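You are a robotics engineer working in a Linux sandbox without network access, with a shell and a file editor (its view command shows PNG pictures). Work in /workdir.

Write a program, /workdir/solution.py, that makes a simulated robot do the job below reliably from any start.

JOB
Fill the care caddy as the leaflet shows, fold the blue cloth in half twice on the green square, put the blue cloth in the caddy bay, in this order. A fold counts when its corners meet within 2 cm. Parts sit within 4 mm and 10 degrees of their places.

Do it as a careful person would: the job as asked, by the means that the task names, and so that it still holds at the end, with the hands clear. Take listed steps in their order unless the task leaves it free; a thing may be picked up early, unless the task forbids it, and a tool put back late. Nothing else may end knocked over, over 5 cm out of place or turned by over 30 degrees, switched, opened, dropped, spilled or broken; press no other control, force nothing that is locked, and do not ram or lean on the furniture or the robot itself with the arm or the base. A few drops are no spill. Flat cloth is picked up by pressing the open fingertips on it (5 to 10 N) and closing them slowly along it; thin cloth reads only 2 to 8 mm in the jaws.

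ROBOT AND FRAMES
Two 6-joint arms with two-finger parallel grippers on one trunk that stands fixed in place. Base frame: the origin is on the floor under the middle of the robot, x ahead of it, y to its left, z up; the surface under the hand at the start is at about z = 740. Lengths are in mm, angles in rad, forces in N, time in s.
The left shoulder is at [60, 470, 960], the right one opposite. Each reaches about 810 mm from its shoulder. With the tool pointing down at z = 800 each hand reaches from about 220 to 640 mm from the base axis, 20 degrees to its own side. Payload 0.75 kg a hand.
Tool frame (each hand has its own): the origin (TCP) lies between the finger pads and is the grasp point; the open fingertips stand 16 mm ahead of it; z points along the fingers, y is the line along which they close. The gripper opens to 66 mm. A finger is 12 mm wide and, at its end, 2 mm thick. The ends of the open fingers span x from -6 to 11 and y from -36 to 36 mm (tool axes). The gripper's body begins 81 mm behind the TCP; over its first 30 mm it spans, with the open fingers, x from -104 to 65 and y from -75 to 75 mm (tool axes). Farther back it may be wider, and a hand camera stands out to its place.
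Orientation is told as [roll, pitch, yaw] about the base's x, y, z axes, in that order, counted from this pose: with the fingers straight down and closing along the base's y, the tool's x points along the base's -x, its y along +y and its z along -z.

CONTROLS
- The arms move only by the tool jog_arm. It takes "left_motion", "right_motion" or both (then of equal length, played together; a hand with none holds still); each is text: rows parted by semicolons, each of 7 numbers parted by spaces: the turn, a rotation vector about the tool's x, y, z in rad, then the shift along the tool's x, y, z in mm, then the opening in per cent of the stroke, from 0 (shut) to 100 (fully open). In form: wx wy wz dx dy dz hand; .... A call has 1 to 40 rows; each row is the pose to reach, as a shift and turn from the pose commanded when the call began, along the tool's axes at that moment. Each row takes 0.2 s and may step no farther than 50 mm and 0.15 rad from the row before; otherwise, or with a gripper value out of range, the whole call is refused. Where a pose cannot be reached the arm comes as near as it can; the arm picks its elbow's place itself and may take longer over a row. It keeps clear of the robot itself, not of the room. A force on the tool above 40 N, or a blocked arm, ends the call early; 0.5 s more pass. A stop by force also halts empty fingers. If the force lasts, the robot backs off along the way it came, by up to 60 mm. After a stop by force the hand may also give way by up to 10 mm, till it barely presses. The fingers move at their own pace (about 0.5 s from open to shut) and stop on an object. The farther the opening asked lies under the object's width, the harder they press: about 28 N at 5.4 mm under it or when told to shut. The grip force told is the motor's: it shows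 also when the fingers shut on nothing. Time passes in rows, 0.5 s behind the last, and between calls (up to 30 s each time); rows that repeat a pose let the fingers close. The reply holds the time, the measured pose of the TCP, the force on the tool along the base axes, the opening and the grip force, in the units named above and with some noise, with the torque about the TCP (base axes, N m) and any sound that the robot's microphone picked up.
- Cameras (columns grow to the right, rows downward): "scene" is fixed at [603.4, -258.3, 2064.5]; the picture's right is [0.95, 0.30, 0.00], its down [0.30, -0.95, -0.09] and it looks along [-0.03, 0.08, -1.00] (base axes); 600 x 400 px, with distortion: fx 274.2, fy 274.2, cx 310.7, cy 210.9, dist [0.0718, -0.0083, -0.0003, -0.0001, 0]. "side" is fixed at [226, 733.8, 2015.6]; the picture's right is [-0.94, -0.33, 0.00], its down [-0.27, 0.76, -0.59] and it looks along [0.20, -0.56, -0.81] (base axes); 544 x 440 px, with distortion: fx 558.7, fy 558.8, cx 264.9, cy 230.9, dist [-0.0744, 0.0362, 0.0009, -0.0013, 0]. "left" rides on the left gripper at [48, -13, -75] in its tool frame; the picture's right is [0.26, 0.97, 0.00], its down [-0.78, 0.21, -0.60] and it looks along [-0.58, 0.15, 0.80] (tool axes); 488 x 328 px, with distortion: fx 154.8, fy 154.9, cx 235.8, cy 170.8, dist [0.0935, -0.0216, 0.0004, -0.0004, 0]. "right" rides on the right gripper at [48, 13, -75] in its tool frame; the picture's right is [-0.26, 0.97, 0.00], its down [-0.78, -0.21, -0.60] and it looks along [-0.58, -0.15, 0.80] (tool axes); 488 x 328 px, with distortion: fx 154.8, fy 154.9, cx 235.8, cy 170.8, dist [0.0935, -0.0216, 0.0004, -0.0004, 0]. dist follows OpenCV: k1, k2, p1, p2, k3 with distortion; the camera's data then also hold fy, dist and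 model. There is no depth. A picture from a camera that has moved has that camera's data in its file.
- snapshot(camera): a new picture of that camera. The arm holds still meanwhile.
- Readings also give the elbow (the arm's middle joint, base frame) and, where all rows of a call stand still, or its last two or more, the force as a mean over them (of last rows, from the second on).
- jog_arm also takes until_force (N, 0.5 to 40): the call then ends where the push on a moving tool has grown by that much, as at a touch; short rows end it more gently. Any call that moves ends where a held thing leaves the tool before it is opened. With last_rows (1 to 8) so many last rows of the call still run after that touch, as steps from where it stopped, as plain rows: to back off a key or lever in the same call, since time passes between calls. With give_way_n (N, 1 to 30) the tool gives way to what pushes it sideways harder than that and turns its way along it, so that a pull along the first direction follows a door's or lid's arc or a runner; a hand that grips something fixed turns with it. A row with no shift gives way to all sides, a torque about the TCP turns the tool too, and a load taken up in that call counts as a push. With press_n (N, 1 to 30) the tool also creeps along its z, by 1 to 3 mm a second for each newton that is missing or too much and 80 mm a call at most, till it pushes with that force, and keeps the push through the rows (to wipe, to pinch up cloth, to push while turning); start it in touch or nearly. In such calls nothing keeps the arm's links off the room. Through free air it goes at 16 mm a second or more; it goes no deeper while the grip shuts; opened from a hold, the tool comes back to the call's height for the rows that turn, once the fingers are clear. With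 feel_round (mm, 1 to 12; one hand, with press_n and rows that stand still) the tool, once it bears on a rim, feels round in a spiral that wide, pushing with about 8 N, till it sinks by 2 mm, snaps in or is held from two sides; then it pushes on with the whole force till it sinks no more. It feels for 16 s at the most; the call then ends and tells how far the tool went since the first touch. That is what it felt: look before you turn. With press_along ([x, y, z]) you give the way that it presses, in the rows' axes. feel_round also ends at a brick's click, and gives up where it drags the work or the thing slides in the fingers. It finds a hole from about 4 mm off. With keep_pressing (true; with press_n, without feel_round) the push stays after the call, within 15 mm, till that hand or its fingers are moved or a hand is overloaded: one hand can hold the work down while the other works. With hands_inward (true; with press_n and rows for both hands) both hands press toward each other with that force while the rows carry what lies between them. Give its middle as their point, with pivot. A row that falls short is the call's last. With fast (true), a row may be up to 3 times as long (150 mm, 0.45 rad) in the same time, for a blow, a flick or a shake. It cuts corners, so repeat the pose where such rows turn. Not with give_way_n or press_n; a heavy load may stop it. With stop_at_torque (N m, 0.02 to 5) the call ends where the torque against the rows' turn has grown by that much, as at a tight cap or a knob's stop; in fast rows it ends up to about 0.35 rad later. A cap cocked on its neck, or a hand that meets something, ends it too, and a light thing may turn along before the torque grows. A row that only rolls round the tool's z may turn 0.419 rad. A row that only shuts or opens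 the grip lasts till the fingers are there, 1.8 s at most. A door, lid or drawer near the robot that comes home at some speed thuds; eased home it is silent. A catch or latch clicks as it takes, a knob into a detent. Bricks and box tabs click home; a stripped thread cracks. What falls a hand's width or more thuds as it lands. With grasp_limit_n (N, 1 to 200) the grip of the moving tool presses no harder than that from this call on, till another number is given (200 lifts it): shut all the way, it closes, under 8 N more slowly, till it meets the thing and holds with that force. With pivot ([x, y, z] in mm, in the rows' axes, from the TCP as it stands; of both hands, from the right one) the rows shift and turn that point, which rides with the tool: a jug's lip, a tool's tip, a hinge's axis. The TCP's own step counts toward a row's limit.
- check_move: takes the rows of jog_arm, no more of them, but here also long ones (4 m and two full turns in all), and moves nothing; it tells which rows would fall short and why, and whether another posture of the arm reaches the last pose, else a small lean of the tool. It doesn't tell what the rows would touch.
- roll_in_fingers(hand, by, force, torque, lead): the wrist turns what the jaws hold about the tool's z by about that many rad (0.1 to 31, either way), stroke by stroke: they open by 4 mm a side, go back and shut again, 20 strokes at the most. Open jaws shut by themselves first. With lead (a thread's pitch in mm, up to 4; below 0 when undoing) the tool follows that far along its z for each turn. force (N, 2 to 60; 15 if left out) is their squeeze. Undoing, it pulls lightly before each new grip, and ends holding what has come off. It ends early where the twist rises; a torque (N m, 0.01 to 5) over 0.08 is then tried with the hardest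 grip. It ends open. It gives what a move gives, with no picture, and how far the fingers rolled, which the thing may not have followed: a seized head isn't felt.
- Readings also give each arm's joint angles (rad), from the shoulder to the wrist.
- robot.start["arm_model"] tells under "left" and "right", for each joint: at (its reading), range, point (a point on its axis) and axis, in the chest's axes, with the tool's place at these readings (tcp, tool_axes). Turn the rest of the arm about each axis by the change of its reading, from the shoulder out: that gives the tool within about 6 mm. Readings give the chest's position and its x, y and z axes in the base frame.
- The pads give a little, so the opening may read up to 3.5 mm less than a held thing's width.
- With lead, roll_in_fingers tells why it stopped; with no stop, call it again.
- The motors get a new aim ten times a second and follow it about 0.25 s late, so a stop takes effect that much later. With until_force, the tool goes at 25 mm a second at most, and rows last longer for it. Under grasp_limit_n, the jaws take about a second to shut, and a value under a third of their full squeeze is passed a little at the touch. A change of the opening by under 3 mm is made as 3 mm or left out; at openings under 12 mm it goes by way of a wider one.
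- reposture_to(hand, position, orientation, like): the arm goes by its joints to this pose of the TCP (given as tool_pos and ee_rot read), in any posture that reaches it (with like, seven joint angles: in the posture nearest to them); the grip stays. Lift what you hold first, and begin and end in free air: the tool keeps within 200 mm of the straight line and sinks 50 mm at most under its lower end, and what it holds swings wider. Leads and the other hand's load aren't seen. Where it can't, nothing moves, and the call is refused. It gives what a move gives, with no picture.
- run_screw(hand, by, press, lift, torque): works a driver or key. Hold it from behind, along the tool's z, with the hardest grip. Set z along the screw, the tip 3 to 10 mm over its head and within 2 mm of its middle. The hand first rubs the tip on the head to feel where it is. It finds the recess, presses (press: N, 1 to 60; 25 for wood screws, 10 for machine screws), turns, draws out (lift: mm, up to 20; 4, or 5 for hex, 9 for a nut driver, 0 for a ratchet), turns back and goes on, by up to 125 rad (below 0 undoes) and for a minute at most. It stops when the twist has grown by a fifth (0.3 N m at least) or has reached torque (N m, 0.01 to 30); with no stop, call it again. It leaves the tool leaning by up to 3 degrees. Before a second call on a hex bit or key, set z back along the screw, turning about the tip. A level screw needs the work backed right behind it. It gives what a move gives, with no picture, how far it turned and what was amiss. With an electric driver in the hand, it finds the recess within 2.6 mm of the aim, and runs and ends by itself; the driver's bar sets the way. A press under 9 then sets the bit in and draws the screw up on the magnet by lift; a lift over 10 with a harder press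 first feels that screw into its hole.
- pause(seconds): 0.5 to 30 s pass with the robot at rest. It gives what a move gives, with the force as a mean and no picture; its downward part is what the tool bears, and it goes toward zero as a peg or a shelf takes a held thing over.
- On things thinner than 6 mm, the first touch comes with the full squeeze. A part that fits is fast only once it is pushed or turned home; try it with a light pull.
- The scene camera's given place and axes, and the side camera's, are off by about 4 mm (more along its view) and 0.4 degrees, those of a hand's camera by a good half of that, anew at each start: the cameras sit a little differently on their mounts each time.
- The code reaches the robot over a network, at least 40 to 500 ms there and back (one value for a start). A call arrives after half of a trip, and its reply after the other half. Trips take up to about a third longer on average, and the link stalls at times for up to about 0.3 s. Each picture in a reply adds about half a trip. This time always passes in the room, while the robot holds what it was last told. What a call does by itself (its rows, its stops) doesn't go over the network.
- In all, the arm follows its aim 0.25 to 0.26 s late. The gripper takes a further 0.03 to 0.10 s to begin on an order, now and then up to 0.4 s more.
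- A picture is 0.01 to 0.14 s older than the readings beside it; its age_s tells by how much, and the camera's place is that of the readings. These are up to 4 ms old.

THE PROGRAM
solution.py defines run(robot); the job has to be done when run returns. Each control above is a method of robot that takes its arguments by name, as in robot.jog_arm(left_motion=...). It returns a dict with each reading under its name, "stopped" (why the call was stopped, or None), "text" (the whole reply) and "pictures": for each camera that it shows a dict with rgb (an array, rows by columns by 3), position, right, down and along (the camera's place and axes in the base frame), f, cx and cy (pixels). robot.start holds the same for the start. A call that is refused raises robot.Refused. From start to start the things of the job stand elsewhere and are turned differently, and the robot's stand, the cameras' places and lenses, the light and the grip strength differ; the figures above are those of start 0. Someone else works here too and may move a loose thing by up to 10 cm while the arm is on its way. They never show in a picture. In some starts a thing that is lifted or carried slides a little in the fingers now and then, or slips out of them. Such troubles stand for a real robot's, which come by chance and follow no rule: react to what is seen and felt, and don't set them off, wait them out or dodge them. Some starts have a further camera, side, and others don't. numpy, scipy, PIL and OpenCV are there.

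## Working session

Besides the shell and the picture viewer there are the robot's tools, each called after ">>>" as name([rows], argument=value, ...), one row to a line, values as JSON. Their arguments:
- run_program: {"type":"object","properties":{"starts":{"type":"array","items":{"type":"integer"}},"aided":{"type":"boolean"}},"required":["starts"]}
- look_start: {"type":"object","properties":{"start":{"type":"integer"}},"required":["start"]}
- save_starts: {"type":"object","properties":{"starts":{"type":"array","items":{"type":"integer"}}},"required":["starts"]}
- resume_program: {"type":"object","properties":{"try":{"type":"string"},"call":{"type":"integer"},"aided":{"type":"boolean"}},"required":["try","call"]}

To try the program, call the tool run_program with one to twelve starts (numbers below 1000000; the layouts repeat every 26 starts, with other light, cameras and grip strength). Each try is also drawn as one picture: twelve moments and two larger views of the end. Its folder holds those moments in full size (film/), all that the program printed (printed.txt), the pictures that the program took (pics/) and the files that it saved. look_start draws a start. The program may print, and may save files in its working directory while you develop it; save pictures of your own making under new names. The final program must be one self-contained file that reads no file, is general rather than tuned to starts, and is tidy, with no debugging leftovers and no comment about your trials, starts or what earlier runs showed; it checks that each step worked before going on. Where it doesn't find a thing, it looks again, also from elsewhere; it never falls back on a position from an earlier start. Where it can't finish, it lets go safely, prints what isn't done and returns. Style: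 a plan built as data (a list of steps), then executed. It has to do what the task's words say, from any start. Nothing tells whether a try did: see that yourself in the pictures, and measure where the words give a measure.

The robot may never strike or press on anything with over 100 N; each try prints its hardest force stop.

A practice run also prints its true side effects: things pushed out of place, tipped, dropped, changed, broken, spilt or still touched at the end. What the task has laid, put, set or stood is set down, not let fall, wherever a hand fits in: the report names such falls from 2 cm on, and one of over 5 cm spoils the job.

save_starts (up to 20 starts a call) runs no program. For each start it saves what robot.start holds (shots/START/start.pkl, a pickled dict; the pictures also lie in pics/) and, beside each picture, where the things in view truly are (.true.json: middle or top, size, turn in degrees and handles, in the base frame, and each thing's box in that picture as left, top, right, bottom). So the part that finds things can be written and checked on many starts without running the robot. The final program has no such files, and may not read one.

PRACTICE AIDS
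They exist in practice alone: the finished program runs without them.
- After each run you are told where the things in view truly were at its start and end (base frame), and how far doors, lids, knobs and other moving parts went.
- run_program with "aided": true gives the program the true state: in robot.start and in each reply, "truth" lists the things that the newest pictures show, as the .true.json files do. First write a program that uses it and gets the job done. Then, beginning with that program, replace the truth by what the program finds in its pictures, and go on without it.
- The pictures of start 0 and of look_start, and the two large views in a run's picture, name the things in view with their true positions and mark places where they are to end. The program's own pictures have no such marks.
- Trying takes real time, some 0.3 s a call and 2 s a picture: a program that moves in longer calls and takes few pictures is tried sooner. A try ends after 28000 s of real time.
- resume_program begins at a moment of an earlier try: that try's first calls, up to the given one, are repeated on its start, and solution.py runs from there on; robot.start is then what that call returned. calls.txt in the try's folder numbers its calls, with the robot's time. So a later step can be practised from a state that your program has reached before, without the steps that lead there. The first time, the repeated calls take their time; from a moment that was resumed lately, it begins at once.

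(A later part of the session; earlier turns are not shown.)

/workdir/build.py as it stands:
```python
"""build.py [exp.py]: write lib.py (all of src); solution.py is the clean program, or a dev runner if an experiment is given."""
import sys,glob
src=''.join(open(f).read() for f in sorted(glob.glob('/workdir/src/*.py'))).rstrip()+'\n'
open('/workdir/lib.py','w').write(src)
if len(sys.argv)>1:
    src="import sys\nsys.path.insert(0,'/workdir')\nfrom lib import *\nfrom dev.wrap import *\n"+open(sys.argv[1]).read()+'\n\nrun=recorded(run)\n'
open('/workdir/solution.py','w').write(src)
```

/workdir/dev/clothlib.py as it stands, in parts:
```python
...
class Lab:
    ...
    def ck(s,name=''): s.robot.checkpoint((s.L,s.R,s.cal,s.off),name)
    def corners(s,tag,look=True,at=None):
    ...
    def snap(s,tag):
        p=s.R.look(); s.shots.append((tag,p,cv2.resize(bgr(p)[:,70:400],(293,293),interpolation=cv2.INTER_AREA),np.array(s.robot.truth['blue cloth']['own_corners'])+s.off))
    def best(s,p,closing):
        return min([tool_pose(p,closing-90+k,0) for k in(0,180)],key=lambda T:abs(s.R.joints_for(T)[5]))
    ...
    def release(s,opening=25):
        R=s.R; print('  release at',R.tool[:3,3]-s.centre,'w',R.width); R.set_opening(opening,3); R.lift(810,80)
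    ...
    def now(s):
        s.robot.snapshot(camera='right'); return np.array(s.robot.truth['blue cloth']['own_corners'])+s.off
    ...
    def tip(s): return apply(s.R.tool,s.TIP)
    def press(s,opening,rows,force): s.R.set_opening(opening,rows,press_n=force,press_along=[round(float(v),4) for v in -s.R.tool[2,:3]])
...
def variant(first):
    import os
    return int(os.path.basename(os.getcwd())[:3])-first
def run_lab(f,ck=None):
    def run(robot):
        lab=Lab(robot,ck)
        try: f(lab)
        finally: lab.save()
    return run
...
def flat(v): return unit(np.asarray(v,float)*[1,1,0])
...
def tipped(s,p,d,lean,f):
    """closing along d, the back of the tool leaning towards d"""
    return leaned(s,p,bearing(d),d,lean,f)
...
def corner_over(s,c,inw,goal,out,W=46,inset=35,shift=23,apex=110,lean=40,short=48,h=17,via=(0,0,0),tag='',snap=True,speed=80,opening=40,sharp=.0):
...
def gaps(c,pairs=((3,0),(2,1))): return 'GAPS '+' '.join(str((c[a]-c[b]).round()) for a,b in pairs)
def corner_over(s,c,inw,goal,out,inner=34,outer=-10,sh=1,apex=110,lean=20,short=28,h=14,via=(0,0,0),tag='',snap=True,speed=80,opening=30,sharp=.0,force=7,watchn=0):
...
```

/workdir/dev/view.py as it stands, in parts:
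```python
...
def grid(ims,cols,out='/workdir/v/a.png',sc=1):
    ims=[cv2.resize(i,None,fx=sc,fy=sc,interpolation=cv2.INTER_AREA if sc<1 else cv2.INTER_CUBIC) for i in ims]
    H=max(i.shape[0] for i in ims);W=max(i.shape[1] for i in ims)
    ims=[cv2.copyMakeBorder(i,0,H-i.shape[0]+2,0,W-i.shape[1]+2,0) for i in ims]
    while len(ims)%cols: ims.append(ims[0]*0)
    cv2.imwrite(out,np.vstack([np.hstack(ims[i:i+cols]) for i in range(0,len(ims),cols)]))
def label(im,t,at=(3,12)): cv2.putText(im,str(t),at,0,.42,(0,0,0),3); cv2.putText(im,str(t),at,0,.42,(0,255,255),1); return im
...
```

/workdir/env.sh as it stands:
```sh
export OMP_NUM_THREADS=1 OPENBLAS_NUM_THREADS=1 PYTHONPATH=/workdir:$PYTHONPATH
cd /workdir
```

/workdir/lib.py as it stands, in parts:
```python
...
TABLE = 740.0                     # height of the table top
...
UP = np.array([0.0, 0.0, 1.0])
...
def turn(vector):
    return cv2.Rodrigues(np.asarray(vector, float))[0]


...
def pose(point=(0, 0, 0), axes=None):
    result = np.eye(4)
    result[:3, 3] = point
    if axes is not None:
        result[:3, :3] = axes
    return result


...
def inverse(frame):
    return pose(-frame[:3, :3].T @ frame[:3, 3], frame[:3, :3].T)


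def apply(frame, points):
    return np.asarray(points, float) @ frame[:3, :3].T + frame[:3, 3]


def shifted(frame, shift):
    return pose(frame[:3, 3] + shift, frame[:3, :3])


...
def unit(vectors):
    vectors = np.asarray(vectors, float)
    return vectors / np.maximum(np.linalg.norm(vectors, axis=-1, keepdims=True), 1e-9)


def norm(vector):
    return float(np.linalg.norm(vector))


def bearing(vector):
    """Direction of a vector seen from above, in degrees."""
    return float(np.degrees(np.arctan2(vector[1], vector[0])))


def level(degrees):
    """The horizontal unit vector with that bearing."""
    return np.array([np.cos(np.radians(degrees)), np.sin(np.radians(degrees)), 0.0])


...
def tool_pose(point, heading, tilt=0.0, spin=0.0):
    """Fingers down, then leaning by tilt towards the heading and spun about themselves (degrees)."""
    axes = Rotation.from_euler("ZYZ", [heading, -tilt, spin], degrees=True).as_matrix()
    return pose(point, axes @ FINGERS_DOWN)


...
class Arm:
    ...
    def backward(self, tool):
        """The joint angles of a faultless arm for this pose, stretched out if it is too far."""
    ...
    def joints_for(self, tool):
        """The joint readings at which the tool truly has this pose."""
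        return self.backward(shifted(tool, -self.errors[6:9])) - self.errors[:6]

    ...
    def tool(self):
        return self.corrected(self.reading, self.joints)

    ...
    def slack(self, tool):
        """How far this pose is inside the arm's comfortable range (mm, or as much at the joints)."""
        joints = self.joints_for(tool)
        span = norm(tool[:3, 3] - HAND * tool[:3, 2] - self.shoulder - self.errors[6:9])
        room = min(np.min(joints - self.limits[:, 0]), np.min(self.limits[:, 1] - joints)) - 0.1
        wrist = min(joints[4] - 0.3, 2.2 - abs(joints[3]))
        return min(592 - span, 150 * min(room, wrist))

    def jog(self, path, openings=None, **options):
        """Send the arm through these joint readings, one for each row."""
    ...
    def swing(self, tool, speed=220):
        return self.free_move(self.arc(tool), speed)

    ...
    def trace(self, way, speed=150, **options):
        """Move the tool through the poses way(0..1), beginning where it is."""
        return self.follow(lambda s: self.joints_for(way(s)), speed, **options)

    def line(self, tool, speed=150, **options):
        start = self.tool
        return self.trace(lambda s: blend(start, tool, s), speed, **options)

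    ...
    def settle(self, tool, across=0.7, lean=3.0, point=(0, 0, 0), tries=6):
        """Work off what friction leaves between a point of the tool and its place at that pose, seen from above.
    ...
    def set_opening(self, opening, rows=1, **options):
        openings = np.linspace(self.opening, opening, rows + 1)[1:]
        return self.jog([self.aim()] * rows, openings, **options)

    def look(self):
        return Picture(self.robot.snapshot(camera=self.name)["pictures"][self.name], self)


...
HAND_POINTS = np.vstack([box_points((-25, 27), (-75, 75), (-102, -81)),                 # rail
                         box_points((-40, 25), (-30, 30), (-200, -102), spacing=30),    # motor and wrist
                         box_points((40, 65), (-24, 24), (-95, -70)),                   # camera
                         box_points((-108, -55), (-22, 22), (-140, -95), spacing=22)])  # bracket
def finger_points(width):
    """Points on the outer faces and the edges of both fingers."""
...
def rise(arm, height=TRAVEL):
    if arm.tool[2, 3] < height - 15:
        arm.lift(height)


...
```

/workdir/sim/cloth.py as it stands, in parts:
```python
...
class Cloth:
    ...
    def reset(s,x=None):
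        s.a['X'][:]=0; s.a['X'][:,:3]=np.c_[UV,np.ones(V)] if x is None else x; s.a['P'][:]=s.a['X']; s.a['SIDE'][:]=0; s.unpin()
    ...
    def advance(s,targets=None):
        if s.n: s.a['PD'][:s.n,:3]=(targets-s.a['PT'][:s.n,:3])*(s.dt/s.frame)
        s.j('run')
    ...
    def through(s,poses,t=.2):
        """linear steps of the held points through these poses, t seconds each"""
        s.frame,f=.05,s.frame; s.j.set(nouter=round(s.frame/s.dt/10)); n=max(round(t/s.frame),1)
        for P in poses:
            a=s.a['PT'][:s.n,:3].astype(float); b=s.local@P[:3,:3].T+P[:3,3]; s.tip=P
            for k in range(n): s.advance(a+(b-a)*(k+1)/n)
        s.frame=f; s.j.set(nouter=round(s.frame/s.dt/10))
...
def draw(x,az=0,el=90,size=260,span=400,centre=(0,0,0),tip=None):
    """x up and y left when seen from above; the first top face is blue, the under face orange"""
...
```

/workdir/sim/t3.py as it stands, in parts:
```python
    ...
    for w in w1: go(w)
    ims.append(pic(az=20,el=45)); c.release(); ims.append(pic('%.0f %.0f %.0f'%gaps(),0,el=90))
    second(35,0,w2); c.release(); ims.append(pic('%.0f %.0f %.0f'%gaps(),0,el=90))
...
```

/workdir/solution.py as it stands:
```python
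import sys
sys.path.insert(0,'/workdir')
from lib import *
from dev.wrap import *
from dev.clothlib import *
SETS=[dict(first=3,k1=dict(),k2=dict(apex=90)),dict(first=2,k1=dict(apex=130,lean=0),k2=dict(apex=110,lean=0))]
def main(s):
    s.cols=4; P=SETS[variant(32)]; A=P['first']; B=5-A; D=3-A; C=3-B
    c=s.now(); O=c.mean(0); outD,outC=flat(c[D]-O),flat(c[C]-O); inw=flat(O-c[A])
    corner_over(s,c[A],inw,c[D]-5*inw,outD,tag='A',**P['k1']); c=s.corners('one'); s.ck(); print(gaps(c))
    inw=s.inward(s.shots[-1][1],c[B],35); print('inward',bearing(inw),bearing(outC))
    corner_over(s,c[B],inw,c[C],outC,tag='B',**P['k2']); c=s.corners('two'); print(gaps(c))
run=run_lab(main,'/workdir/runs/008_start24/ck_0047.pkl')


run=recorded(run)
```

View /workdir/v/b.png

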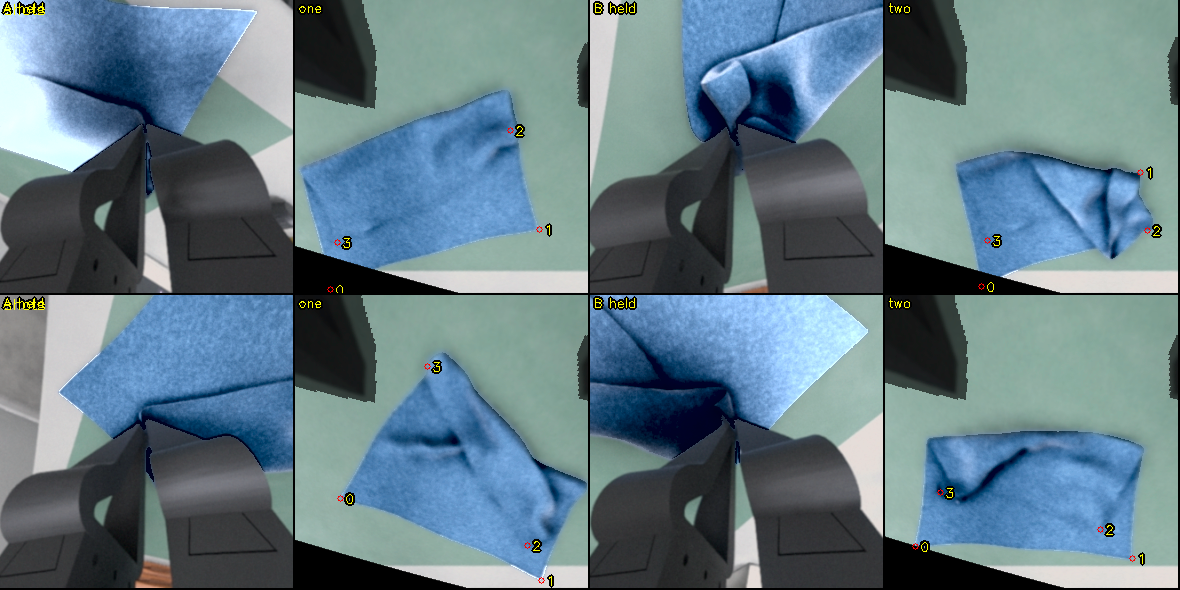

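```bash
. /workdir/env.sh; sed -n 1,74p sim/cloth.py | cut -c1-230
```

```text
import numpy as np,cv2
from sim.jit import Jit
N=17; V=N*N; CELL=280/(N-1); T=2*(N-1)**2
SRC='''
def broad():
    ncand=0
    for j in range(T):
        c=(X[TA[j]]+X[TB[j]]+X[TC[j]])*0.33333
        for i in range(V):
            if sq(X[i]-c)<520.:
                if OK[j*V+i]>0 and ncand<29000:
                    CV[ncand]=i; CT[ncand]=j; ncand+=1
            else: SIDE[j*V+i]=0
def narrow():
    ncon=0
    for k in range(ncand):
        i=CV[k]; j=CT[k]; a=X[TA[j]]; e1=X[TB[j]]-a; e2=X[TC[j]]-a; p=X[i]-a
        m=cross(e1,e2); r=1./(sq(m)+1e-6); u=dot(cross(p,e2),m)*r; v=dot(cross(e1,p),m)*r; kk=j*V+i
        lo=min(min(u,v),1.-u-v); m=m*sqrt(r); h=dot(p,m)
        if lo>-0.12 and abs(h)<5. and ncon<5000:
            if SIDE[kk]==0:
                SIDE[kk]=1
                if h<0.: SIDE[kk]=2
            if SIDE[kk]==2:
                m=-m; h=-h
            if h<thick+1.2:
                w=max(1.-u-v,0.); u=max(u,0.); v=max(v,0.); r=1./(u+v+w); u*=r; v*=r; w*=r
                KV[ncon]=i; KA[ncon]=TA[j]; KB[ncon]=TB[j]; KC[ncon]=TC[j]; KN[ncon]=m; KU[ncon]=u; KW[ncon]=w; KQ[ncon]=v
                KM[ncon]=1./(1.+u*u+v*v+w*w); ncon+=1
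        else: SIDE[kk]=0
def step():
    for i in range(V):
        p=X[i]; v=(p-P[i])*fade+grav; P[i]=p; X[i]=p+v
    for k in range(nbend):
        i=BA[k]; j=BB[k]; kk=BC[k]; d=X[i]+X[kk]-X[j]*2.; h=sq(d)*BL[k]; d=d*(BK[k]*(1.+h*h*hard))+(d-P[i]-P[kk]+P[j]*2.)*bdamp
        X[i]-=d; X[kk]-=d; X[j]+=d+d
    for k in range(nedge):
        i=EA[k]; j=EB[k]; d=X[j]-X[i]; r=1./sqrt(sq(d)+1e-6); h=1.-EL[k]*r; d=d*max(h*EK[k],h*ED[k]); X[i]+=d; X[j]-=d
    for k in range(ncon):
        i=KV[k]; ia=KA[k]; ib=KB[k]; ic=KC[k]; w=KW[k]; u=KU[k]; v=KQ[k]; m=KN[k]
        d=X[i]-X[ia]*w-X[ib]*u-X[ic]*v; h=thick-dot(d,m)
        if h>0.:
            h=min(h,0.02); d=d-(P[i]-P[ia]*w-P[ib]*u-P[ic]*v); d=d-m*dot(d,m)
            d=(m*h-d*min(1.,mucc*h/sqrt(sq(d)+1e-14)))*KM[k]
            X[i]+=d; X[ia]-=d*w; X[ib]-=d*u; X[ic]-=d*v
    for k in range(npin):
        ia=PA[k]; ib=PB[k]; ic=PC[k]; w=PW[k]; u=PU[k]; v=PQ[k]; PT[k]+=PD[k]
        d=(PT[k]-X[ia]*w-X[ib]*u-X[ic]*v)*PK[k]; d=d*min(1.,cap/sqrt(sq(d)+1e-12)); X[ia]+=d*w; X[ib]+=d*u; X[ic]+=d*v
    for i in range(V):
        p=X[i]; h=1.-zof(p)
        if h>0.:
            d=(p-P[i])*plane; X[i]=p+up*h-d*min(1.,mu*h/sqrt(sq(d)+1e-14))
def run():
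    broad()
    for irun in range(nouter):
        narrow()
        for jrun in range(ninner): step()
'''
A={'X':('v',V),'P':('v',V),'OK':('i',T*V),'SIDE':('i',T*V),'KN':('v',5001),'PT':('v',200),'PD':('v',200)}
for names,kind,n in(('TA TB TC','i',T),('CV CT','i',30000),('KV KA KB KC','i',5001),('KU KW KQ KM','f',5001),('BA BB BC EA EB','i',1500),('BK BL EL EK ED','f',1500),('PA PB PC','i',200),('PW PU PQ PK','f',200)):
    A.update({k:(kind,n) for k in names.split()})
IDX=np.arange(V).reshape(N,N); UV=np.stack(np.meshgrid(*[np.linspace(-140,140,N)]*2,indexing='ij'),-1).reshape(-1,2)
TRI=np.array([t for i in range(N-1) for j in range(N-1) for a,b,c,d in[(IDX[i,j],IDX[i+1,j],IDX[i+1,j+1],IDX[i,j+1])] for t in(((a,b,c),(a,c,d)) if (i+j)%2==0 else ((a,b,d),(b,c,d)))])
CORNERS=[IDX[0,0],IDX[-1,0],IDX[-1,-1],IDX[0,-1]]
DEFAULT=dict(hard=2,stretch=100,squash=.004,push=.2,mode=0,ell=18,twist=.34,shear=.19,mu=.43,mucc=.97,air=3.9,bdamp=.0014)
class Cloth:
    def __init__(s,dt=.0005,**kw):
        s.j=j=Jit(SRC,A,dict(V=V,T=T)); s.a=a=j.a; s.dt=dt; s.frame=.025
        a['TA'][:],a['TB'][:],a['TC'][:]=TRI.T
        ij=np.stack(np.divmod(np.arange(V),N),1); a['OK'][:]=(np.abs(ij[TRI][:,:,None]-ij[None,None]).sum(3).min(1)>1).ravel()
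        s.config(**kw); s.reset()
    def config(s,**kw):
        s.p=p={**DEFAULT,**kw}; a=s.a; dt=s.dt; E=[];B=[]
        k=9810*p['ell']**3/CELL**4*dt*dt; sh=p['shear']*(dt/.0005)**2; st=p['stretch']*(dt/.0005)**2
```

```bash
. /workdir/env.sh; cat > sim/g.py <<'E'
"""corner grasps; the edge x=+140 is folded towards -x: A=2 -> D=3, B=1 -> C=0"""
from sim.fold import *
from lib import unit,level,bearing,UP,norm,blend
def material(uv):
    P=UV[TRI]; e1,e2,q=P[:,1]-P[:,0],P[:,2]-P[:,0],uv-P[:,0]; cr=lambda a,b:a[:,0]*b[:,1]-a[:,1]*b[:,0]
    det=cr(e1,e2); u,v=cr(q,e2)/det,cr(e1,q)/det; b=np.c_[1-u-v,u,v]; k=b.min(1).argmax(); return TRI[k],b[k]
def frame(p,yaw,lean=0):
    """x across, y along the closing line (inward at the pinch, outward at the goal), z up the fingers"""
    return pose(p,turn([0,0,np.radians(yaw-90)])@turn([-np.radians(lean),0,0]))
_h={}
def grab(ks,inner=34):
    hits=[];loc=[]
    for n,k in enumerate(ks):
        if (k,inner) not in _h:
            q=UV[CORNERS[k]]; d=-unit(q); a=np.array([-d[1],d[0]]); _h[k,inner]=[(material(q+d*(inner-z)+a*x),z) for z in(0,10,20) for x in(-5,5)]
        for h,z in _h[k,inner]: hits.append(h); loc.append((z,n))
    at=c.pin(*zip(*hits),k=.15); loc=np.array(loc,float); tip=at[loc[:,0]==0].mean(0); inw=unit((tip-at[loc[:,0]==20].mean(0))*[1,1,0]); tip[2]=min(tip[2],3*len(ks))
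    F=frame(tip,bearing(inw)); L0=(at-tip)@F[:3,:3]; L1=np.c_[np.sign(L0[:,0])*5,2.2*(loc[:,1]-loc[:,1].mean()),loc[:,0]+1]
    for u in np.linspace(0,1,13)[1:]:
        th=u*np.pi/2; c.advance((L0*(1-u)+u*np.c_[L1[:,0],L1[:,1]*np.sin(th)-L1[:,2]*np.cos(th),L1[:,2]*np.sin(th)])@F[:3,:3].T+tip)
    c.local=L1; c.tip=F; c.at=np.r_[tip,bearing(inw),0]; return tip,bearing(inw)
def to(*ws,speed=110):
    for w in ws:
        w=np.array(w,float); w[2]=max(w[2],6); t=max(norm(w[:3]-c.at[:3])/speed,norm(w[3:]-c.at[3:])/60,.1); n=int(np.ceil(t/.15))
        c.through([frame(q[:3],*q[3:]) for q in np.linspace(c.at,w,n+1)[1:]],.15); c.at=w
def near(a,b): return b+(a-b+180)%360-180
def arc(goal,out,apex,lean=20,short=28,h=16,sharp=0,n=12,each=None):
    a=c.at.copy(); e=np.r_[(goal-short*level(out))[:2],h]; out=near(out,a[3])
    for u in np.linspace(0,1,n+1)[1:]:
        th=np.pi*u; to(np.r_[a[:3]+(e-a[:3])*((1-sharp)*(1-np.cos(th))/2+sharp*u)+np.sin(th)*UP*(apex-h/2),a[3]+(out-a[3])*min(1,u/.85),lean*np.clip(2.5*u-1.5,0,1)]); each and each(u)
def top(t=''): return label(draw(c.x,0,90,200,400),t)
def side(t='',az=60,el=30):
    T=c.tip.copy(); T[:3,2]*=-1; return label(draw(c.x,az,el,200,400,(0,0,30),T),t)
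def show(): return c.corners().round().astype(int).tolist()
E
cat > t.py <<'E'
from sim.g import *
ims=[]
for apex in(110,130):
    c.reset(); grab([2]); n=[0]
    def each(u):
        n[0]+=1
        if n[0]%3==0: ims.append(side(az=70))
    arc(np.array([-137,143,0]),135,apex,each=each); c.release(); ims.append(top()); print(show())
grid(ims,5,'v/b.png')
E
time python t.py
```

```text
[[-93, -130, 1], [30, -76, 3], [-155, 125, 3], [-208, 126, 1]]
[[-84, -121, 1], [14, -83, 3], [-153, 124, 3], [-199, 134, 1]]
real	0m1.618s
user	0m1.241s
sys	0m0.164s
```

View /workdir/v/b.png

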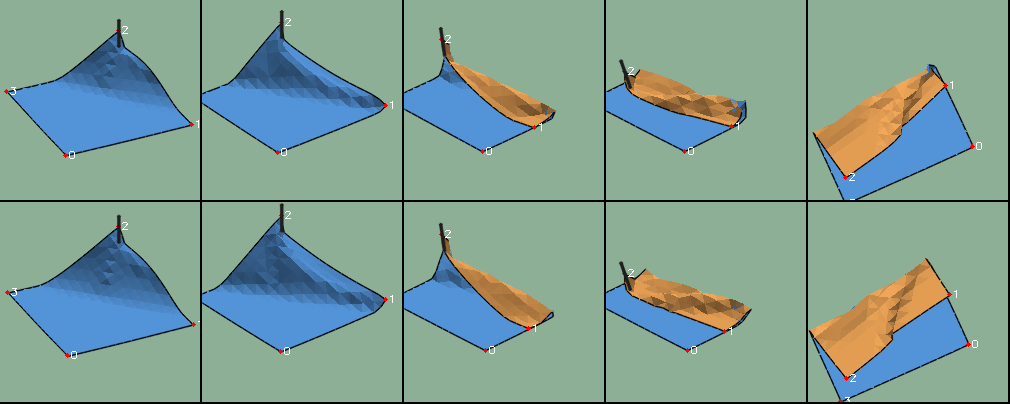

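```bash
. /workdir/env.sh; cat > exp/cloth14.py <<'E'
from dev.clothlib import *
def closeup(s,q,out,tag,dist=130,elev=40):
    """camera looks at q from the side 'out'"""
    R=s.R; best=None
    for tilt in range(-20,41,10):
        for head in range(0,360,15):
          for spin in(0,180):
            T=tool_pose((0,0,0),head,tilt,spin); eye=q+dist*(np.cos(np.radians(elev))*out+np.sin(np.radians(elev))*UP); T=shifted(T,eye-apply(T,R.mount[:3,3]))
            loc=apply(inverse(T@R.mount),q); uv=loc[:2]/loc[2]*155+[236,170]
            if loc[2]>0 and apply(T,np.vstack([HAND_POINTS,finger_points(66)]))[:,2].min()>775 and R.slack(T)>5:
                cost=norm(uv-[236,70])+20*abs(R.joints_for(T)[3])
                if best is None or cost<best[0]: best=cost,T
    if best is None: print('no view',tag); return
    rise(R,830); R.opening=66; R.swing(best[1]); p=R.look(); c=np.array(s.robot.truth['blue cloth']['own_corners'])+s.off
    xr,yr=(q[0]-70,q[0]+70),(q[1]-70,q[1]+70); s.shots.append((tag,p,top(p,xr,yr,.48,TABLE+3),c))
def main(s):
    s.cols=5; c=s.now(); R=s.R
    closeup(s,c[3],level(100),'A from left',140,50); closeup(s,c[3],level(0),'A from far',140,50); closeup(s,c[2],level(195),'B from near',150,55);  closeup(s,c[2],level(110),'B from left',150,55)
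    rise(R,830)
    corner_over(s,c[2],level(62),c[1]+level(242)*10,level(242),tag='B',apex=60,lean=10); c=s.corners('B'); print(gaps(c))
    corner_over(s,c[3],level(-29),c[0]+level(151)*5,level(151),tag='A',apex=70,lean=10); c=s.corners('A'); print(gaps(c))
run=run_lab(main,'/workdir/runs/032_start24/ck_0060.pkl')
E
python build.py exp/cloth14.py
```

```text
(no output)
```

>>> resume_program(try="032_start24", call=60, aided=true)

```text
start 24: the program ran to its end; ended at 241 s after 32 calls; force stops 0; side effects: none; picture: runs/034_start24/film.png
truly, at the start (base frame, mm): grease tub middle [373.0, 199.0, 764.0], turned 75.0 degrees; oil bottle middle [365.0, 24.0, 785.0], turned -178.0 degrees; red nozzle brush middle [331.0, -69.0, 793.0], turned -57.0 degrees; yellow nozzle brush middle [345.0, -159.0, 793.0], turned -97.0 degrees; purple nozzle brush middle [284.0, -88.0, 793.0], turned -58.0 degrees; grease tub lid middle [318.0, 100.0, 746.0], turned 104.0 degrees; oil bottle cap middle [329.0, -208.0, 749.0], turned 140.0 degrees; blue cloth middle [506.0, -219.0, 741.0], its own corners [[357.0, -76.0, 741.0], [363.0, -357.0, 741.0], [646.0, -356.0, 741.0], [641.0, -76.0, 743.0]], 100% lying open; green square top [577.0, -565.0, 740.0], turned 90.0 degrees; caddy bay top [512.0, 50.0, 744.0], turned 90.0 degrees; care caddy middle [512.0, 105.0, 750.0], turned -90.0 degrees; caddy leaflet middle [747.0, 32.0, 873.0], turned -91.0 degrees
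truly, at the end (base frame, mm): grease tub middle [373.0, 199.0, 764.0], turned 75.0 degrees; oil bottle middle [365.0, 24.0, 785.0], turned -178.0 degrees; red nozzle brush middle [331.0, -69.0, 793.0], turned -57.0 degrees; yellow nozzle brush middle [345.0, -159.0, 793.0], turned -97.0 degrees; purple nozzle brush middle [284.0, -88.0, 793.0], turned -58.0 degrees; grease tub lid middle [318.0, 100.0, 746.0], turned 104.0 degrees; oil bottle cap middle [328.0, -212.0, 749.0], turned -88.0 degrees; blue cloth middle [355.0, -451.0, 747.0], its own corners [[267.0, -313.0, 741.0], [263.0, -595.0, 741.0], [341.0, -525.0, 745.0], [394.0, -322.0, 741.0]], 55% lying open; green square top [577.0, -565.0, 740.0], turned 90.0 degrees; caddy bay top [512.0, 50.0, 744.0], turned 90.0 degrees; fuse carton middle [562.0, 663.0, 750.0], turned -96.0 degrees; white spares box right front ear middle [480.0, 770.0, 741.0], turned to -0.0 degrees (shut 90.0, open 0.0); care caddy middle [512.0, 105.0, 750.0], turned -90.0 degrees; filter cartridge middle [652.0, 668.0, 750.0], turned -90.0 degrees
truly, parts that move: white spares box right front ear turns from 90 (shut) to 0 (open) degrees: -0 at the start, -0 to -0 on the way, -0 at the end
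B w 2.7 slack 15
   held w 2.1 [-1.  1.  7.] [[-113, 139, 1], [-201, -129, 1], [-95, -109, 19], [-69, 95, 2]]
B [[-113, 139, 1], [-202, -128, 1], [-106, -85, 2], [-69, 95, 2]] top 783.0 open 0.56
GAPS [ 44. -44.   1.] [96. 43.  1.]
A w 1.7 slack 1
   [87] None ['right hand out of reach, approached as far as the arm can: row 22 (row 22: joint 6 at its end (1 is at the shoulder); short by 2.0 mm and 0.07 rad)']
   held w 1.7 [12. -7. 62.] [[-171, 157, 1], [-175, -125, 1], [-97, -55, 5], [-73, 126, 74]]
Traceback (most recent call last):
  File "/workdir/dev/wrap.py", line 25, in g
    try: f(r)
         ~^^^
  File "/workdir/dev/clothlib.py", line 99, in run
    try: f(lab)
         ~^^^^^
  File "solution.py", line 25, in main
    corner_over(s,c[3],level(-29),c[0]+level(151)*5,level(151),tag='A',apex=70,lean=10); c=s.corners('A'); print(gaps(c))
    ~~~~~~~~~~~^^^^^^^^^^^^^^^^^^^^^^^^^^^^^^^^^^^^^^^^^^^^^^^^^^^^^^^^^^^^^^^^^^^^^^^^
  File "/workdir/dev/clothlib.py", line 199, in corner_over
    R.set_opening(opening,1); R.line(shifted(R.tool,-60*R.tool[:3,2]),80); return True
                              ~~~~~~^^^^^^^^^^^^^^^^^^^^^^^^^^^^^^^^^^^^^
  File "/workdir/lib.py", line 265, in line
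    return self.trace(lambda s: blend(start, tool, s), speed, **options)
           ~~~~~~~~~~^^^^^^^^^^^^^^^^^^^^^^^^^^^^^^^^^^^^^^^^^^^^^^^^^^^
  File "/workdir/lib.py", line 261, in trace
    return self.follow(lambda s: self.joints_for(way(s)), speed, **options)
           ~~~~~~~~~~~^^^^^^^^^^^^^^^^^^^^^^^^^^^^^^^^^^^^^^^^^^^^^^^^^^^^^
  File "/workdir/lib.py", line 240, in follow
    return self.jog(path, **options)
           ~~~~~~~~^^^^^^^^^^^^^^^^^
  File "/workdir/lib.py", line 200, in jog
    self.take_readings(self.robot.jog_arm(**{f"{self.name}_motion": ";".join(rows)}, **options))
                       ~~~~~~~~~~~~~~~~~~^^^^^^^^^^^^^^^^^^^^^^^^^^^^^^^^^^^^^^^^^^^^^^^^^^^^^^
  File "/workdir/dev/wrap.py", line 10, in call
    r=getattr(s._r,n)(**kw); s.log.append((n,kw,r))
Refused: row 1 steps farther than a row can; nothing moved
calls 31 wall 68 cpu 2
```

View /workdir/runs/034_start24/shots.png

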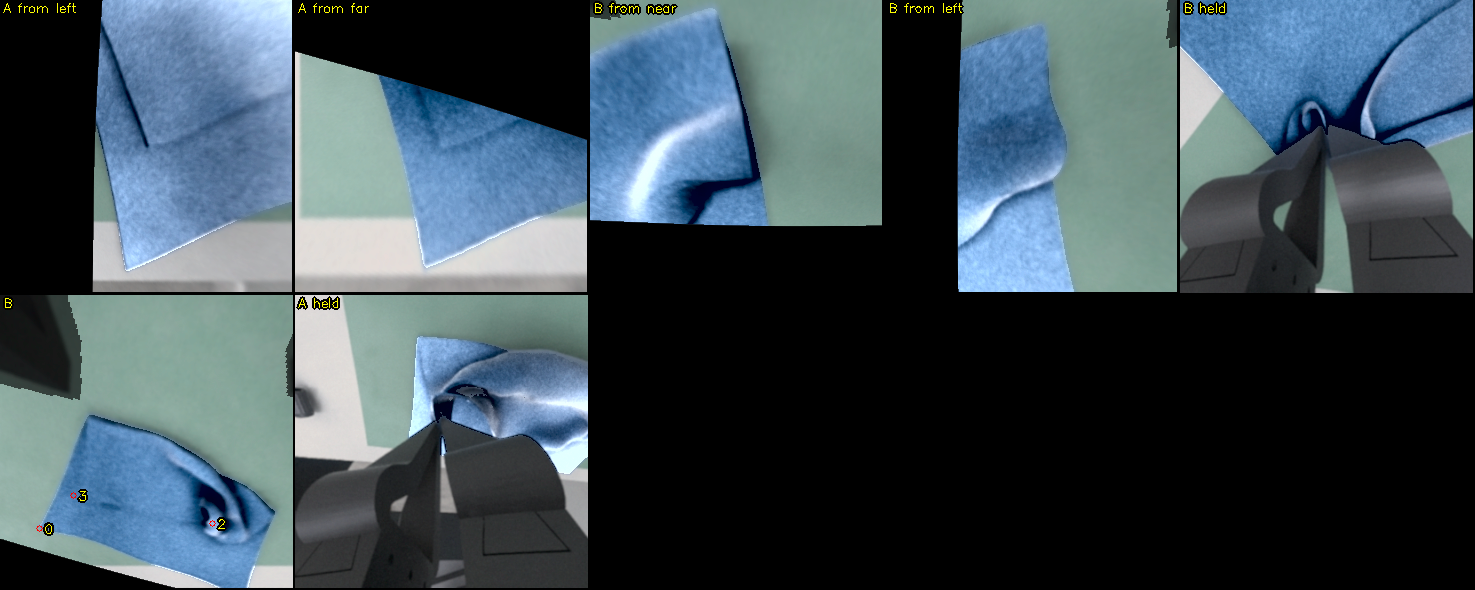

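```bash
. /workdir/env.sh; cat >> sim/g.py <<'E'
def bottom_frame():
    """origin: the middle of the bottom's open edge; x towards the crease"""
    k=c.corners(); y=unit((k[3]-k[0])*[1,1,0]); return (k[0]+k[3])/2*[1,1,0],np.cross(y,UP),y
def place(sgn,w):
    """w: along from the open edge, out from the middle line to the corner's side, height, yaw (as for side +), lean"""
    o,x,y=bottom_frame(); return np.r_[(o+w[0]*x+sgn*w[1]*y)[:2],w[2],near(bearing(x)+sgn*w[3],c.at[3]),w[4]]
def result():
    k=c.corners(); return norm(k[2]-k[3]),norm(k[1]-k[0]),np.linalg.norm(c.x-c.x[IDX[::-1].ravel()],axis=1).mean()
def slid():
    o,x,y=bottom_frame(); return norm(o-[-140,0,0]),bearing(x)
def shake(seed,amount=1):
    r=np.random.default_rng(seed); n=r.standard_normal(6)*amount
    c.j.set(mu=.45*np.exp(.12*n[0]),mucc=.92*np.exp(.12*n[1])); k=c.j.get('nbend')
    if not hasattr(c,'bk'): c.bk=c.a['BK'][:k].copy()
    c.a['BK'][:k]=c.bk*np.exp(.3*n[2]); return r
E
cat > sim/s1.py <<'E'
from sim.g import *
import multiprocessing as mp,itertools
def trial(p,seed,ims=None):
    x,y,z,x2,y2,z2=p; r=shake(seed); c.reset(); grab([2])
    for w in([x,y,z,180,0],[x2,y2,z2,150,0],[20,120,16,135,15]):
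        to(place(1,w)); ims is not None and ims.append(side(az=70))
    c.release(.4); ims is not None and ims.append(top())
    o,ex,ey=bottom_frame(); k=c.corners(); n=np.cross(c.x[IDX[-1,2]]-k[1],c.x[IDX[-3,0]]-k[1])[2]
    return [result()[0],slid()[1],(k[1]-o)@ex,(k[1]-o)@ey,n>0]
def job(p): return p,np.array([trial(p,s) for s in range(4)])
if __name__=='__main__':
    P=[(x,y,z,x2,y2,z2) for x,z in((140,130),(140,165),(100,130),(180,130)) for y in(40,120,170) for x2,y2,z2 in((80,(y+120)/2,z/2+8),(30,120,z*.7))]
    for p,R in mp.Pool(2).map(job,P): print(np.round(p).astype(int).tolist(),'gap',R[:,0].round().astype(int),'rot %.0f'%R[:,1].mean(),'B',R[:,2:4].mean(0).round(),R[:,2:4].std(0).round(),'up',int(R[:,4].sum()))
E
time python sim/s1.py
```

```text
[140, 40, 130, 80, 80, 73] gap [28 18  5  2] rot 4 B [  86. -135.] [34.  8.] up 0
[140, 40, 130, 30, 120, 91] gap [20  2  3 16] rot 14 B [  95. -119.] [12. 13.] up 0
[140, 120, 130, 80, 120, 73] gap [20 27 24 18] rot 39 B [ 130. -118.] [13. 10.] up 2
[140, 120, 130, 30, 120, 91] gap [20 19  5  3] rot 41 B [ 104. -115.] [13. 13.] up 0
[140, 170, 130, 80, 145, 73] gap [44 31 43 13] rot 57 B [ 133. -127.] [ 9. 11.] up 1
[140, 170, 130, 30, 120, 91] gap [20 21 11  2] rot 48 B [  92. -132.] [6. 5.] up 0
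[140, 40, 165, 80, 80, 90] gap [18 23  4  2] rot 6 B [  86. -134.] [18.  8.] up 0
[140, 40, 165, 30, 120, 115] gap [19  2  7 15] rot 21 B [  72. -113.] [63. 13.] up 1
[140, 120, 165, 80, 120, 90] gap [23 30 28 22] rot 38 B [219. -46.] [4. 7.] up 4
[140, 120, 165, 30, 120, 115] gap [15 14 17  3] rot 39 B [211. -35.] [1. 7.] up 4
[140, 170, 165, 80, 145, 90] gap [27 27 33 23] rot 51 B [220. -48.] [1. 5.] up 4
[140, 170, 165, 30, 120, 115] gap [13 13  3  3] rot 42 B [206. -36.] [7. 8.] up 4
[100, 40, 130, 80, 80, 73] gap [16 21 21  4] rot 5 B [  51. -142.] [35.  3.] up 0
[100, 40, 130, 30, 120, 91] gap [ 2  2  2 19] rot 10 B [  51. -128.] [18.  6.] up 0
[100, 120, 130, 80, 120, 73] gap [30 43 22  5] rot 47 B [ 123. -125.] [10. 10.] up 0
[100, 120, 130, 30, 120, 91] gap [20 12  4  5] rot 47 B [ 107. -116.] [ 9. 16.] up 0
[100, 170, 130, 80, 145, 73] gap [27 32 43 31] rot 65 B [ 156. -103.] [46. 39.] up 2
[100, 170, 130, 30, 120, 91] gap [ 9 21 20  7] rot 56 B [160. -79.] [52. 41.] up 3
[180, 40, 130, 80, 80, 73] gap [19  6  5  6] rot 2 B [  81. -131.] [30.  9.] up 0
[180, 40, 130, 30, 120, 91] gap [21 17  3 17] rot 17 B [  75. -123.] [60.  8.] up 0
[180, 120, 130, 80, 120, 73] gap [25 43 24  2] rot 32 B [ 118. -124.] [17.  9.] up 1
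[180, 120, 130, 30, 120, 91] gap [12 13  6  2] rot 35 B [ 108. -117.] [12.  5.] up 1
[180, 170, 130, 80, 145, 73] gap [44 31 42 16] rot 50 B [ 127. -129.] [15. 11.] up 1
[180, 170, 130, 30, 120, 91] gap [ 5 10 10  4] rot 41 B [ 115. -109.] [16. 10.] up 1
real	0m11.669s
user	0m20.864s
sys	0m0.228s
```

```bash
. /workdir/env.sh; cat > sim/o2.py <<'E'
from sim.g import *
import pickle
X0=np.array([180,20,100,210,0, 110,-30,130,200,0, 50,50,70,160,0, 20,120,18,135,15, 0.])
S=np.array([30,35,25,25,12]*3+[6,6,4,15,10,.3])
def run(z,seed=None,ims=None):
    p=X0+S*z; r=shake(zlib.crc32(z.tobytes()) if seed is None else seed); c.reset(); grab([2],int(r.choice([30,34,38]))); W=p[:-1].reshape(4,5).copy(); W[:,4]=W[:,4].clip(-25,25); W[:,:3]+=r.normal(0,2,(4,3))
    speed=np.clip(120*np.exp(p[-1]),60,200)
    for w in [place(1,w) for w in W[:3]]: to(w,speed=speed); ims is not None and ims.append(side(az=70))
    W[3,2]=np.clip(W[3,2],10,30); to(place(1,W[3]),speed=speed); ims is not None and ims.append(side(az=70)); c.release(.4); g=result(); ims is not None and ims.append(top('%.0f %.0f %.0f'%g))
    return g[0]+.7*g[1]+g[2]+.3*abs(slid()[1])+.1*slid()[0]+.03*z@z
def report(z,best):
    pickle.dump(z,open('sim/o2.pkl','wb')); p=X0+S*z; ims=[]; print(p[:-1].reshape(4,5).round().astype(int).tolist(),round(120*np.exp(p[-1])))
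    out=[]
    for seed in range(6): run(z,seed,ims if seed<3 else None); out.append([round(v) for v in result()])
    print(out,flush=True); grid(ims,5,'v/b.png')
if __name__=='__main__': cma(run,np.zeros(len(S)),1,int(sys.argv[1]),lam=40,show=20,report=report)
E
time python sim/o2.py 100
```

```text
it 20 best 8.3 median 13.7 sigma 0.68 t 101
[[156, 6, 96, 189, 7], [74, -13, 119, 210, -10], [11, 14, 65, 159, -10], [24, 119, 19, 100, 24]] 95
[[3, 3, 2], [3, 4, 3], [3, 3, 2], [5, 5, 3], [7, 2, 5], [3, 3, 2]]
it 40 best 6.7 median 12.9 sigma 0.45 t 239
[[132, 9, 88, 182, 9], [85, -26, 94, 216, -25], [15, 15, 76, 147, -19], [22, 115, 18, 108, 30]] 75
[[4, 2, 3], [3, 9, 5], [4, 2, 3], [2, 2, 2], [9, 2, 5], [2, 2, 2]]
it 60 best 6.4 median 9.6 sigma 0.26 t 366
[[152, 22, 83, 199, 3], [69, -23, 103, 213, -22], [17, 38, 83, 153, -18], [24, 115, 20, 110, 26]] 84
[[2, 2, 2], [3, 9, 5], [3, 2, 2], [2, 2, 2], [6, 2, 4], [2, 2, 2]]
it 80 best 6.7 median 9.1 sigma 0.30 t 485
[[133, -7, 87, 212, 1], [54, -22, 101, 200, -29], [13, 28, 88, 151, -19], [24, 116, 20, 109, 32]] 87
[[2, 3, 2], [2, 6, 3], [3, 3, 2], [3, 3, 2], [7, 2, 5], [2, 2, 2]]
Still running in the background as job /tmp/bash_jobs.1000/897e2fad6688 (pid 4221).
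```

View /workdir/v/b.png

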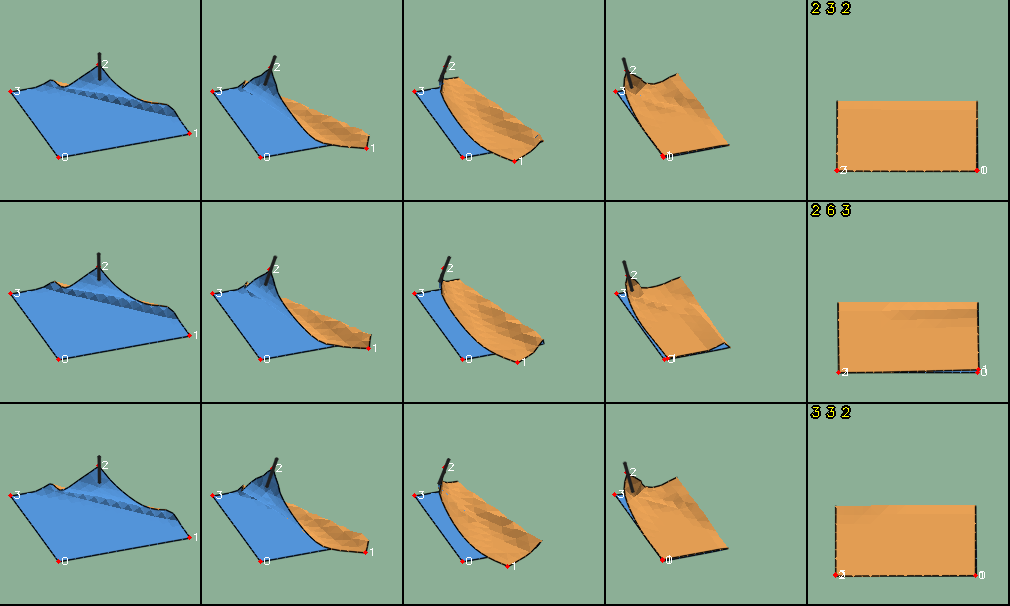

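```bash
. /workdir/env.sh; cat /tmp/bash_jobs.1000/897e2fad6688/stdout | tail -3; cat >> dev/clothlib.py <<'E'
def near(a,b): return b+(a-b+180)%360-180
def frame_of(C,D):
    """origin, towards the crease (given by the sign), towards D"""
    return (C+D)/2*[1,1,0]+[0,0,TABLE],flat(D-C)
def world(o,x,y,w,ref):
    sg=np.sign(np.cross(x,y)[2]); return np.r_[(o+w[0]*x+w[1]*y)[:2],TABLE+w[2],near(bearing(x)+sg*w[3],ref),w[4]]
def polyline(s,ws,f):
    ws=np.array(ws); t=np.cumsum([0]+[max(norm(b[:3]-a[:3]),norm(b[3:]-a[3:])*1.5,1) for a,b in zip(ws,ws[1:])]); t/=t[-1]
    def way(u):
        w=np.array([np.interp(u,t,v) for v in ws.T]); return tipped(s,w[:3],level(w[3]),w[4],f)
    return way
def choose_flip(s,ws):
    R=s.R
    def worst(f):
        way=polyline(s,ws,f); T=[way(u) for u in np.linspace(0,1,41)]; J=np.array([R.joints_for(t) for t in T])
        return min(min(map(R.slack,T)),30)-abs(J[:,5]).max()-1000*(abs(np.diff(J,axis=0)).max()>1.2)
    f=max((0,1),key=worst); return f,worst(f)
def take_corner(s,c,inw,f,inner=34,outer=-10,sh=1,force=7,z=9):
    R=s.R; W=inner-outer; T=tipped(s,np.r_[(c+(outer+W/2)*inw)[:2],TABLE+z],inw,0,f)
    R.opening=W; R.swing(shifted(T,[0,0,35])); R.line(T,90); R.settle(T,2.5,.4,s.TIP,tries=3); s.press(W,8,force); S=R.command; t=np.arange(1,11)/10
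    R.jog([R.backward(shifted(S,inw*sh*W/2*min(1,u+.1)*1.15)) for u in t],W*(1-t),press_n=force,press_along=[0,0,1]); return R.width>.8
def let_go(s,opening=30): R=s.R; R.set_opening(opening,1); R.line(shifted(R.tool,-60*R.tool[:3,2]),80)
def fold_one(s,A,D,C,W,speed=85,tag='',steps=False,inner=34):
    R=s.R; c=s.now(); o,y=frame_of(c[C],c[D]); x=np.cross(y,UP); x*=np.sign(x@(c[A]-o)); inw=flat(c[C]-c[A])
    ws=[np.r_[c[A]+inner*inw,bearing(inw),0]]
    for w in W: ws.append(world(o,x,y,w,ws[-1][3]))
    f,sl=choose_flip(s,ws); ok=take_corner(s,c[A],inw,f,inner); print(tag,'w',R.width,'slack %.0f'%sl)
    if not ok: return s.release(40)
    ws[0][:3]=s.tip(); rel=lambda c:np.round([(c-o)@x,(c-o)@y,c[:,2]-TABLE]).T.astype(int).tolist()
    for part in([ws[k:k+2] for k in range(len(ws)-2)] if steps else [ws[:-1]]):
        R.trace(polyline(s,part,f),speed); s.snap(tag); c=s.shots[-1][3]; print('   ',rel(c))
    o2,y2=frame_of(c[C],c[D]); x2=np.cross(y2,UP); x2*=np.sign(x2@x)
    way=polyline(s,[ws[-2],world(o2,x2,y2,W[-1],ws[-2][3])],f); R.trace(way,speed); R.settle(way(1),2,3,s.TIP,tries=2); s.snap(tag); print('   held',rel(s.shots[-1][3]),'tip z %.0f'%(s.tip()[2]-TABLE))
    let_go(s); c=s.corners(tag+' done'); print('   end',rel(c)); return c
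E
cat > exp/cloth15.py <<'E'
from dev.clothlib import *
W=[[140,5,87,205,0],[60,-22,101,205,-22],[13,28,86,151,-18],[24,116,18,110,28]]
def main(s):
    s.cols=5; V=variant(35)
    c=fold_one(s,*[(3,0,1),(2,1,0)][V],W,steps=True); print(gaps(c)); s.ck()
run=run_lab(main,'/workdir/runs/008_start24/ck_0047.pkl')
E
python build.py exp/cloth15.py
```

```text
it 100 best 6.5 median 12.6 sigma 0.28 t 605
[[143, -15, 84, 225, 1], [42, -26, 113, 210, -26], [2, 29, 86, 160, -20], [24, 115, 19, 110, 30]] 94
[[2, 2, 2], [3, 7, 4], [2, 2, 2], [2, 2, 2], [8, 2, 6], [2, 2, 2]]
```

>>> resume_program(try="008_start24", call=47, aided=true)

```text
start 24: the program ran to its end; ended at 174 s after 19 calls; force stops 0; side effects: none; picture: runs/035_start24/film.png
truly, at the start (base frame, mm): grease tub middle [373.0, 199.0, 764.0], turned 75.0 degrees; oil bottle middle [365.0, 24.0, 785.0], turned -178.0 degrees; red nozzle brush middle [331.0, -69.0, 793.0], turned -57.0 degrees; yellow nozzle brush middle [345.0, -159.0, 793.0], turned -97.0 degrees; purple nozzle brush middle [284.0, -88.0, 793.0], turned -58.0 degrees; grease tub lid middle [318.0, 100.0, 746.0], turned 104.0 degrees; oil bottle cap middle [329.0, -208.0, 749.0], turned 140.0 degrees; blue cloth middle [506.0, -219.0, 741.0], its own corners [[357.0, -76.0, 741.0], [363.0, -357.0, 741.0], [646.0, -356.0, 741.0], [641.0, -76.0, 743.0]], 100% lying open; green square top [577.0, -565.0, 740.0], turned 90.0 degrees; caddy bay top [512.0, 50.0, 744.0], turned 90.0 degrees; care caddy middle [512.0, 105.0, 750.0], turned -90.0 degrees; caddy leaflet middle [747.0, 32.0, 873.0], turned -91.0 degrees
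truly, at the end (base frame, mm): grease tub middle [373.0, 199.0, 764.0], turned 75.0 degrees; oil bottle middle [365.0, 24.0, 785.0], turned -178.0 degrees; red nozzle brush middle [331.0, -69.0, 793.0], turned -57.0 degrees; yellow nozzle brush middle [345.0, -159.0, 793.0], turned -97.0 degrees; purple nozzle brush middle [284.0, -88.0, 793.0], turned -58.0 degrees; grease tub lid middle [318.0, 100.0, 746.0], turned 104.0 degrees; oil bottle cap middle [328.0, -212.0, 749.0], turned -88.0 degrees; blue cloth middle [383.0, -460.0, 742.0], its own corners [[311.0, -311.0, 741.0], [306.0, -592.0, 741.0], [333.0, -606.0, 742.0], [320.0, -327.0, 743.0]], 55% lying open; green square top [577.0, -565.0, 740.0], turned 90.0 degrees; caddy bay top [512.0, 50.0, 744.0], turned 90.0 degrees; fuse carton middle [562.0, 663.0, 750.0], turned -96.0 degrees; white spares box right front ear middle [480.0, 770.0, 741.0], turned to -0.0 degrees (shut 90.0, open 0.0); care caddy middle [512.0, 105.0, 750.0], turned -90.0 degrees; filter cartridge middle [652.0, 668.0, 750.0], turned -90.0 degrees
truly, parts that move: white spares box right front ear turns from 90 (shut) to 0 (open) degrees: -0 at the start, -0 to -0 on the way, -0 at the end
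 w 1.7 slack 28
    [[8, 149, 1], [8, -133, 1], [292, -135, 1], [140, 1, 96]]
    [[8, 149, 1], [8, -133, 1], [246, -164, 3], [63, -24, 110]]
    [[8, 149, 1], [8, -133, 1], [128, -190, 1], [13, 25, 96]]
   held [[8, 150, 1], [7, -131, 1], [34, -145, 2], [25, 126, 27]] tip z 21
 done [[-127, 159, 1], [-132, -122, 1], [-105, -136, 2], [-118, 143, 3]] top 760.0 open 0.55
   end [[8, 150, 1], [7, -131, 1], [34, -145, 2], [17, 134, 3]]
GAPS [  9. -16.   2.] [ 27. -14.   1.]
== checkpoint 66 
calls 19 wall 38 cpu 1
```

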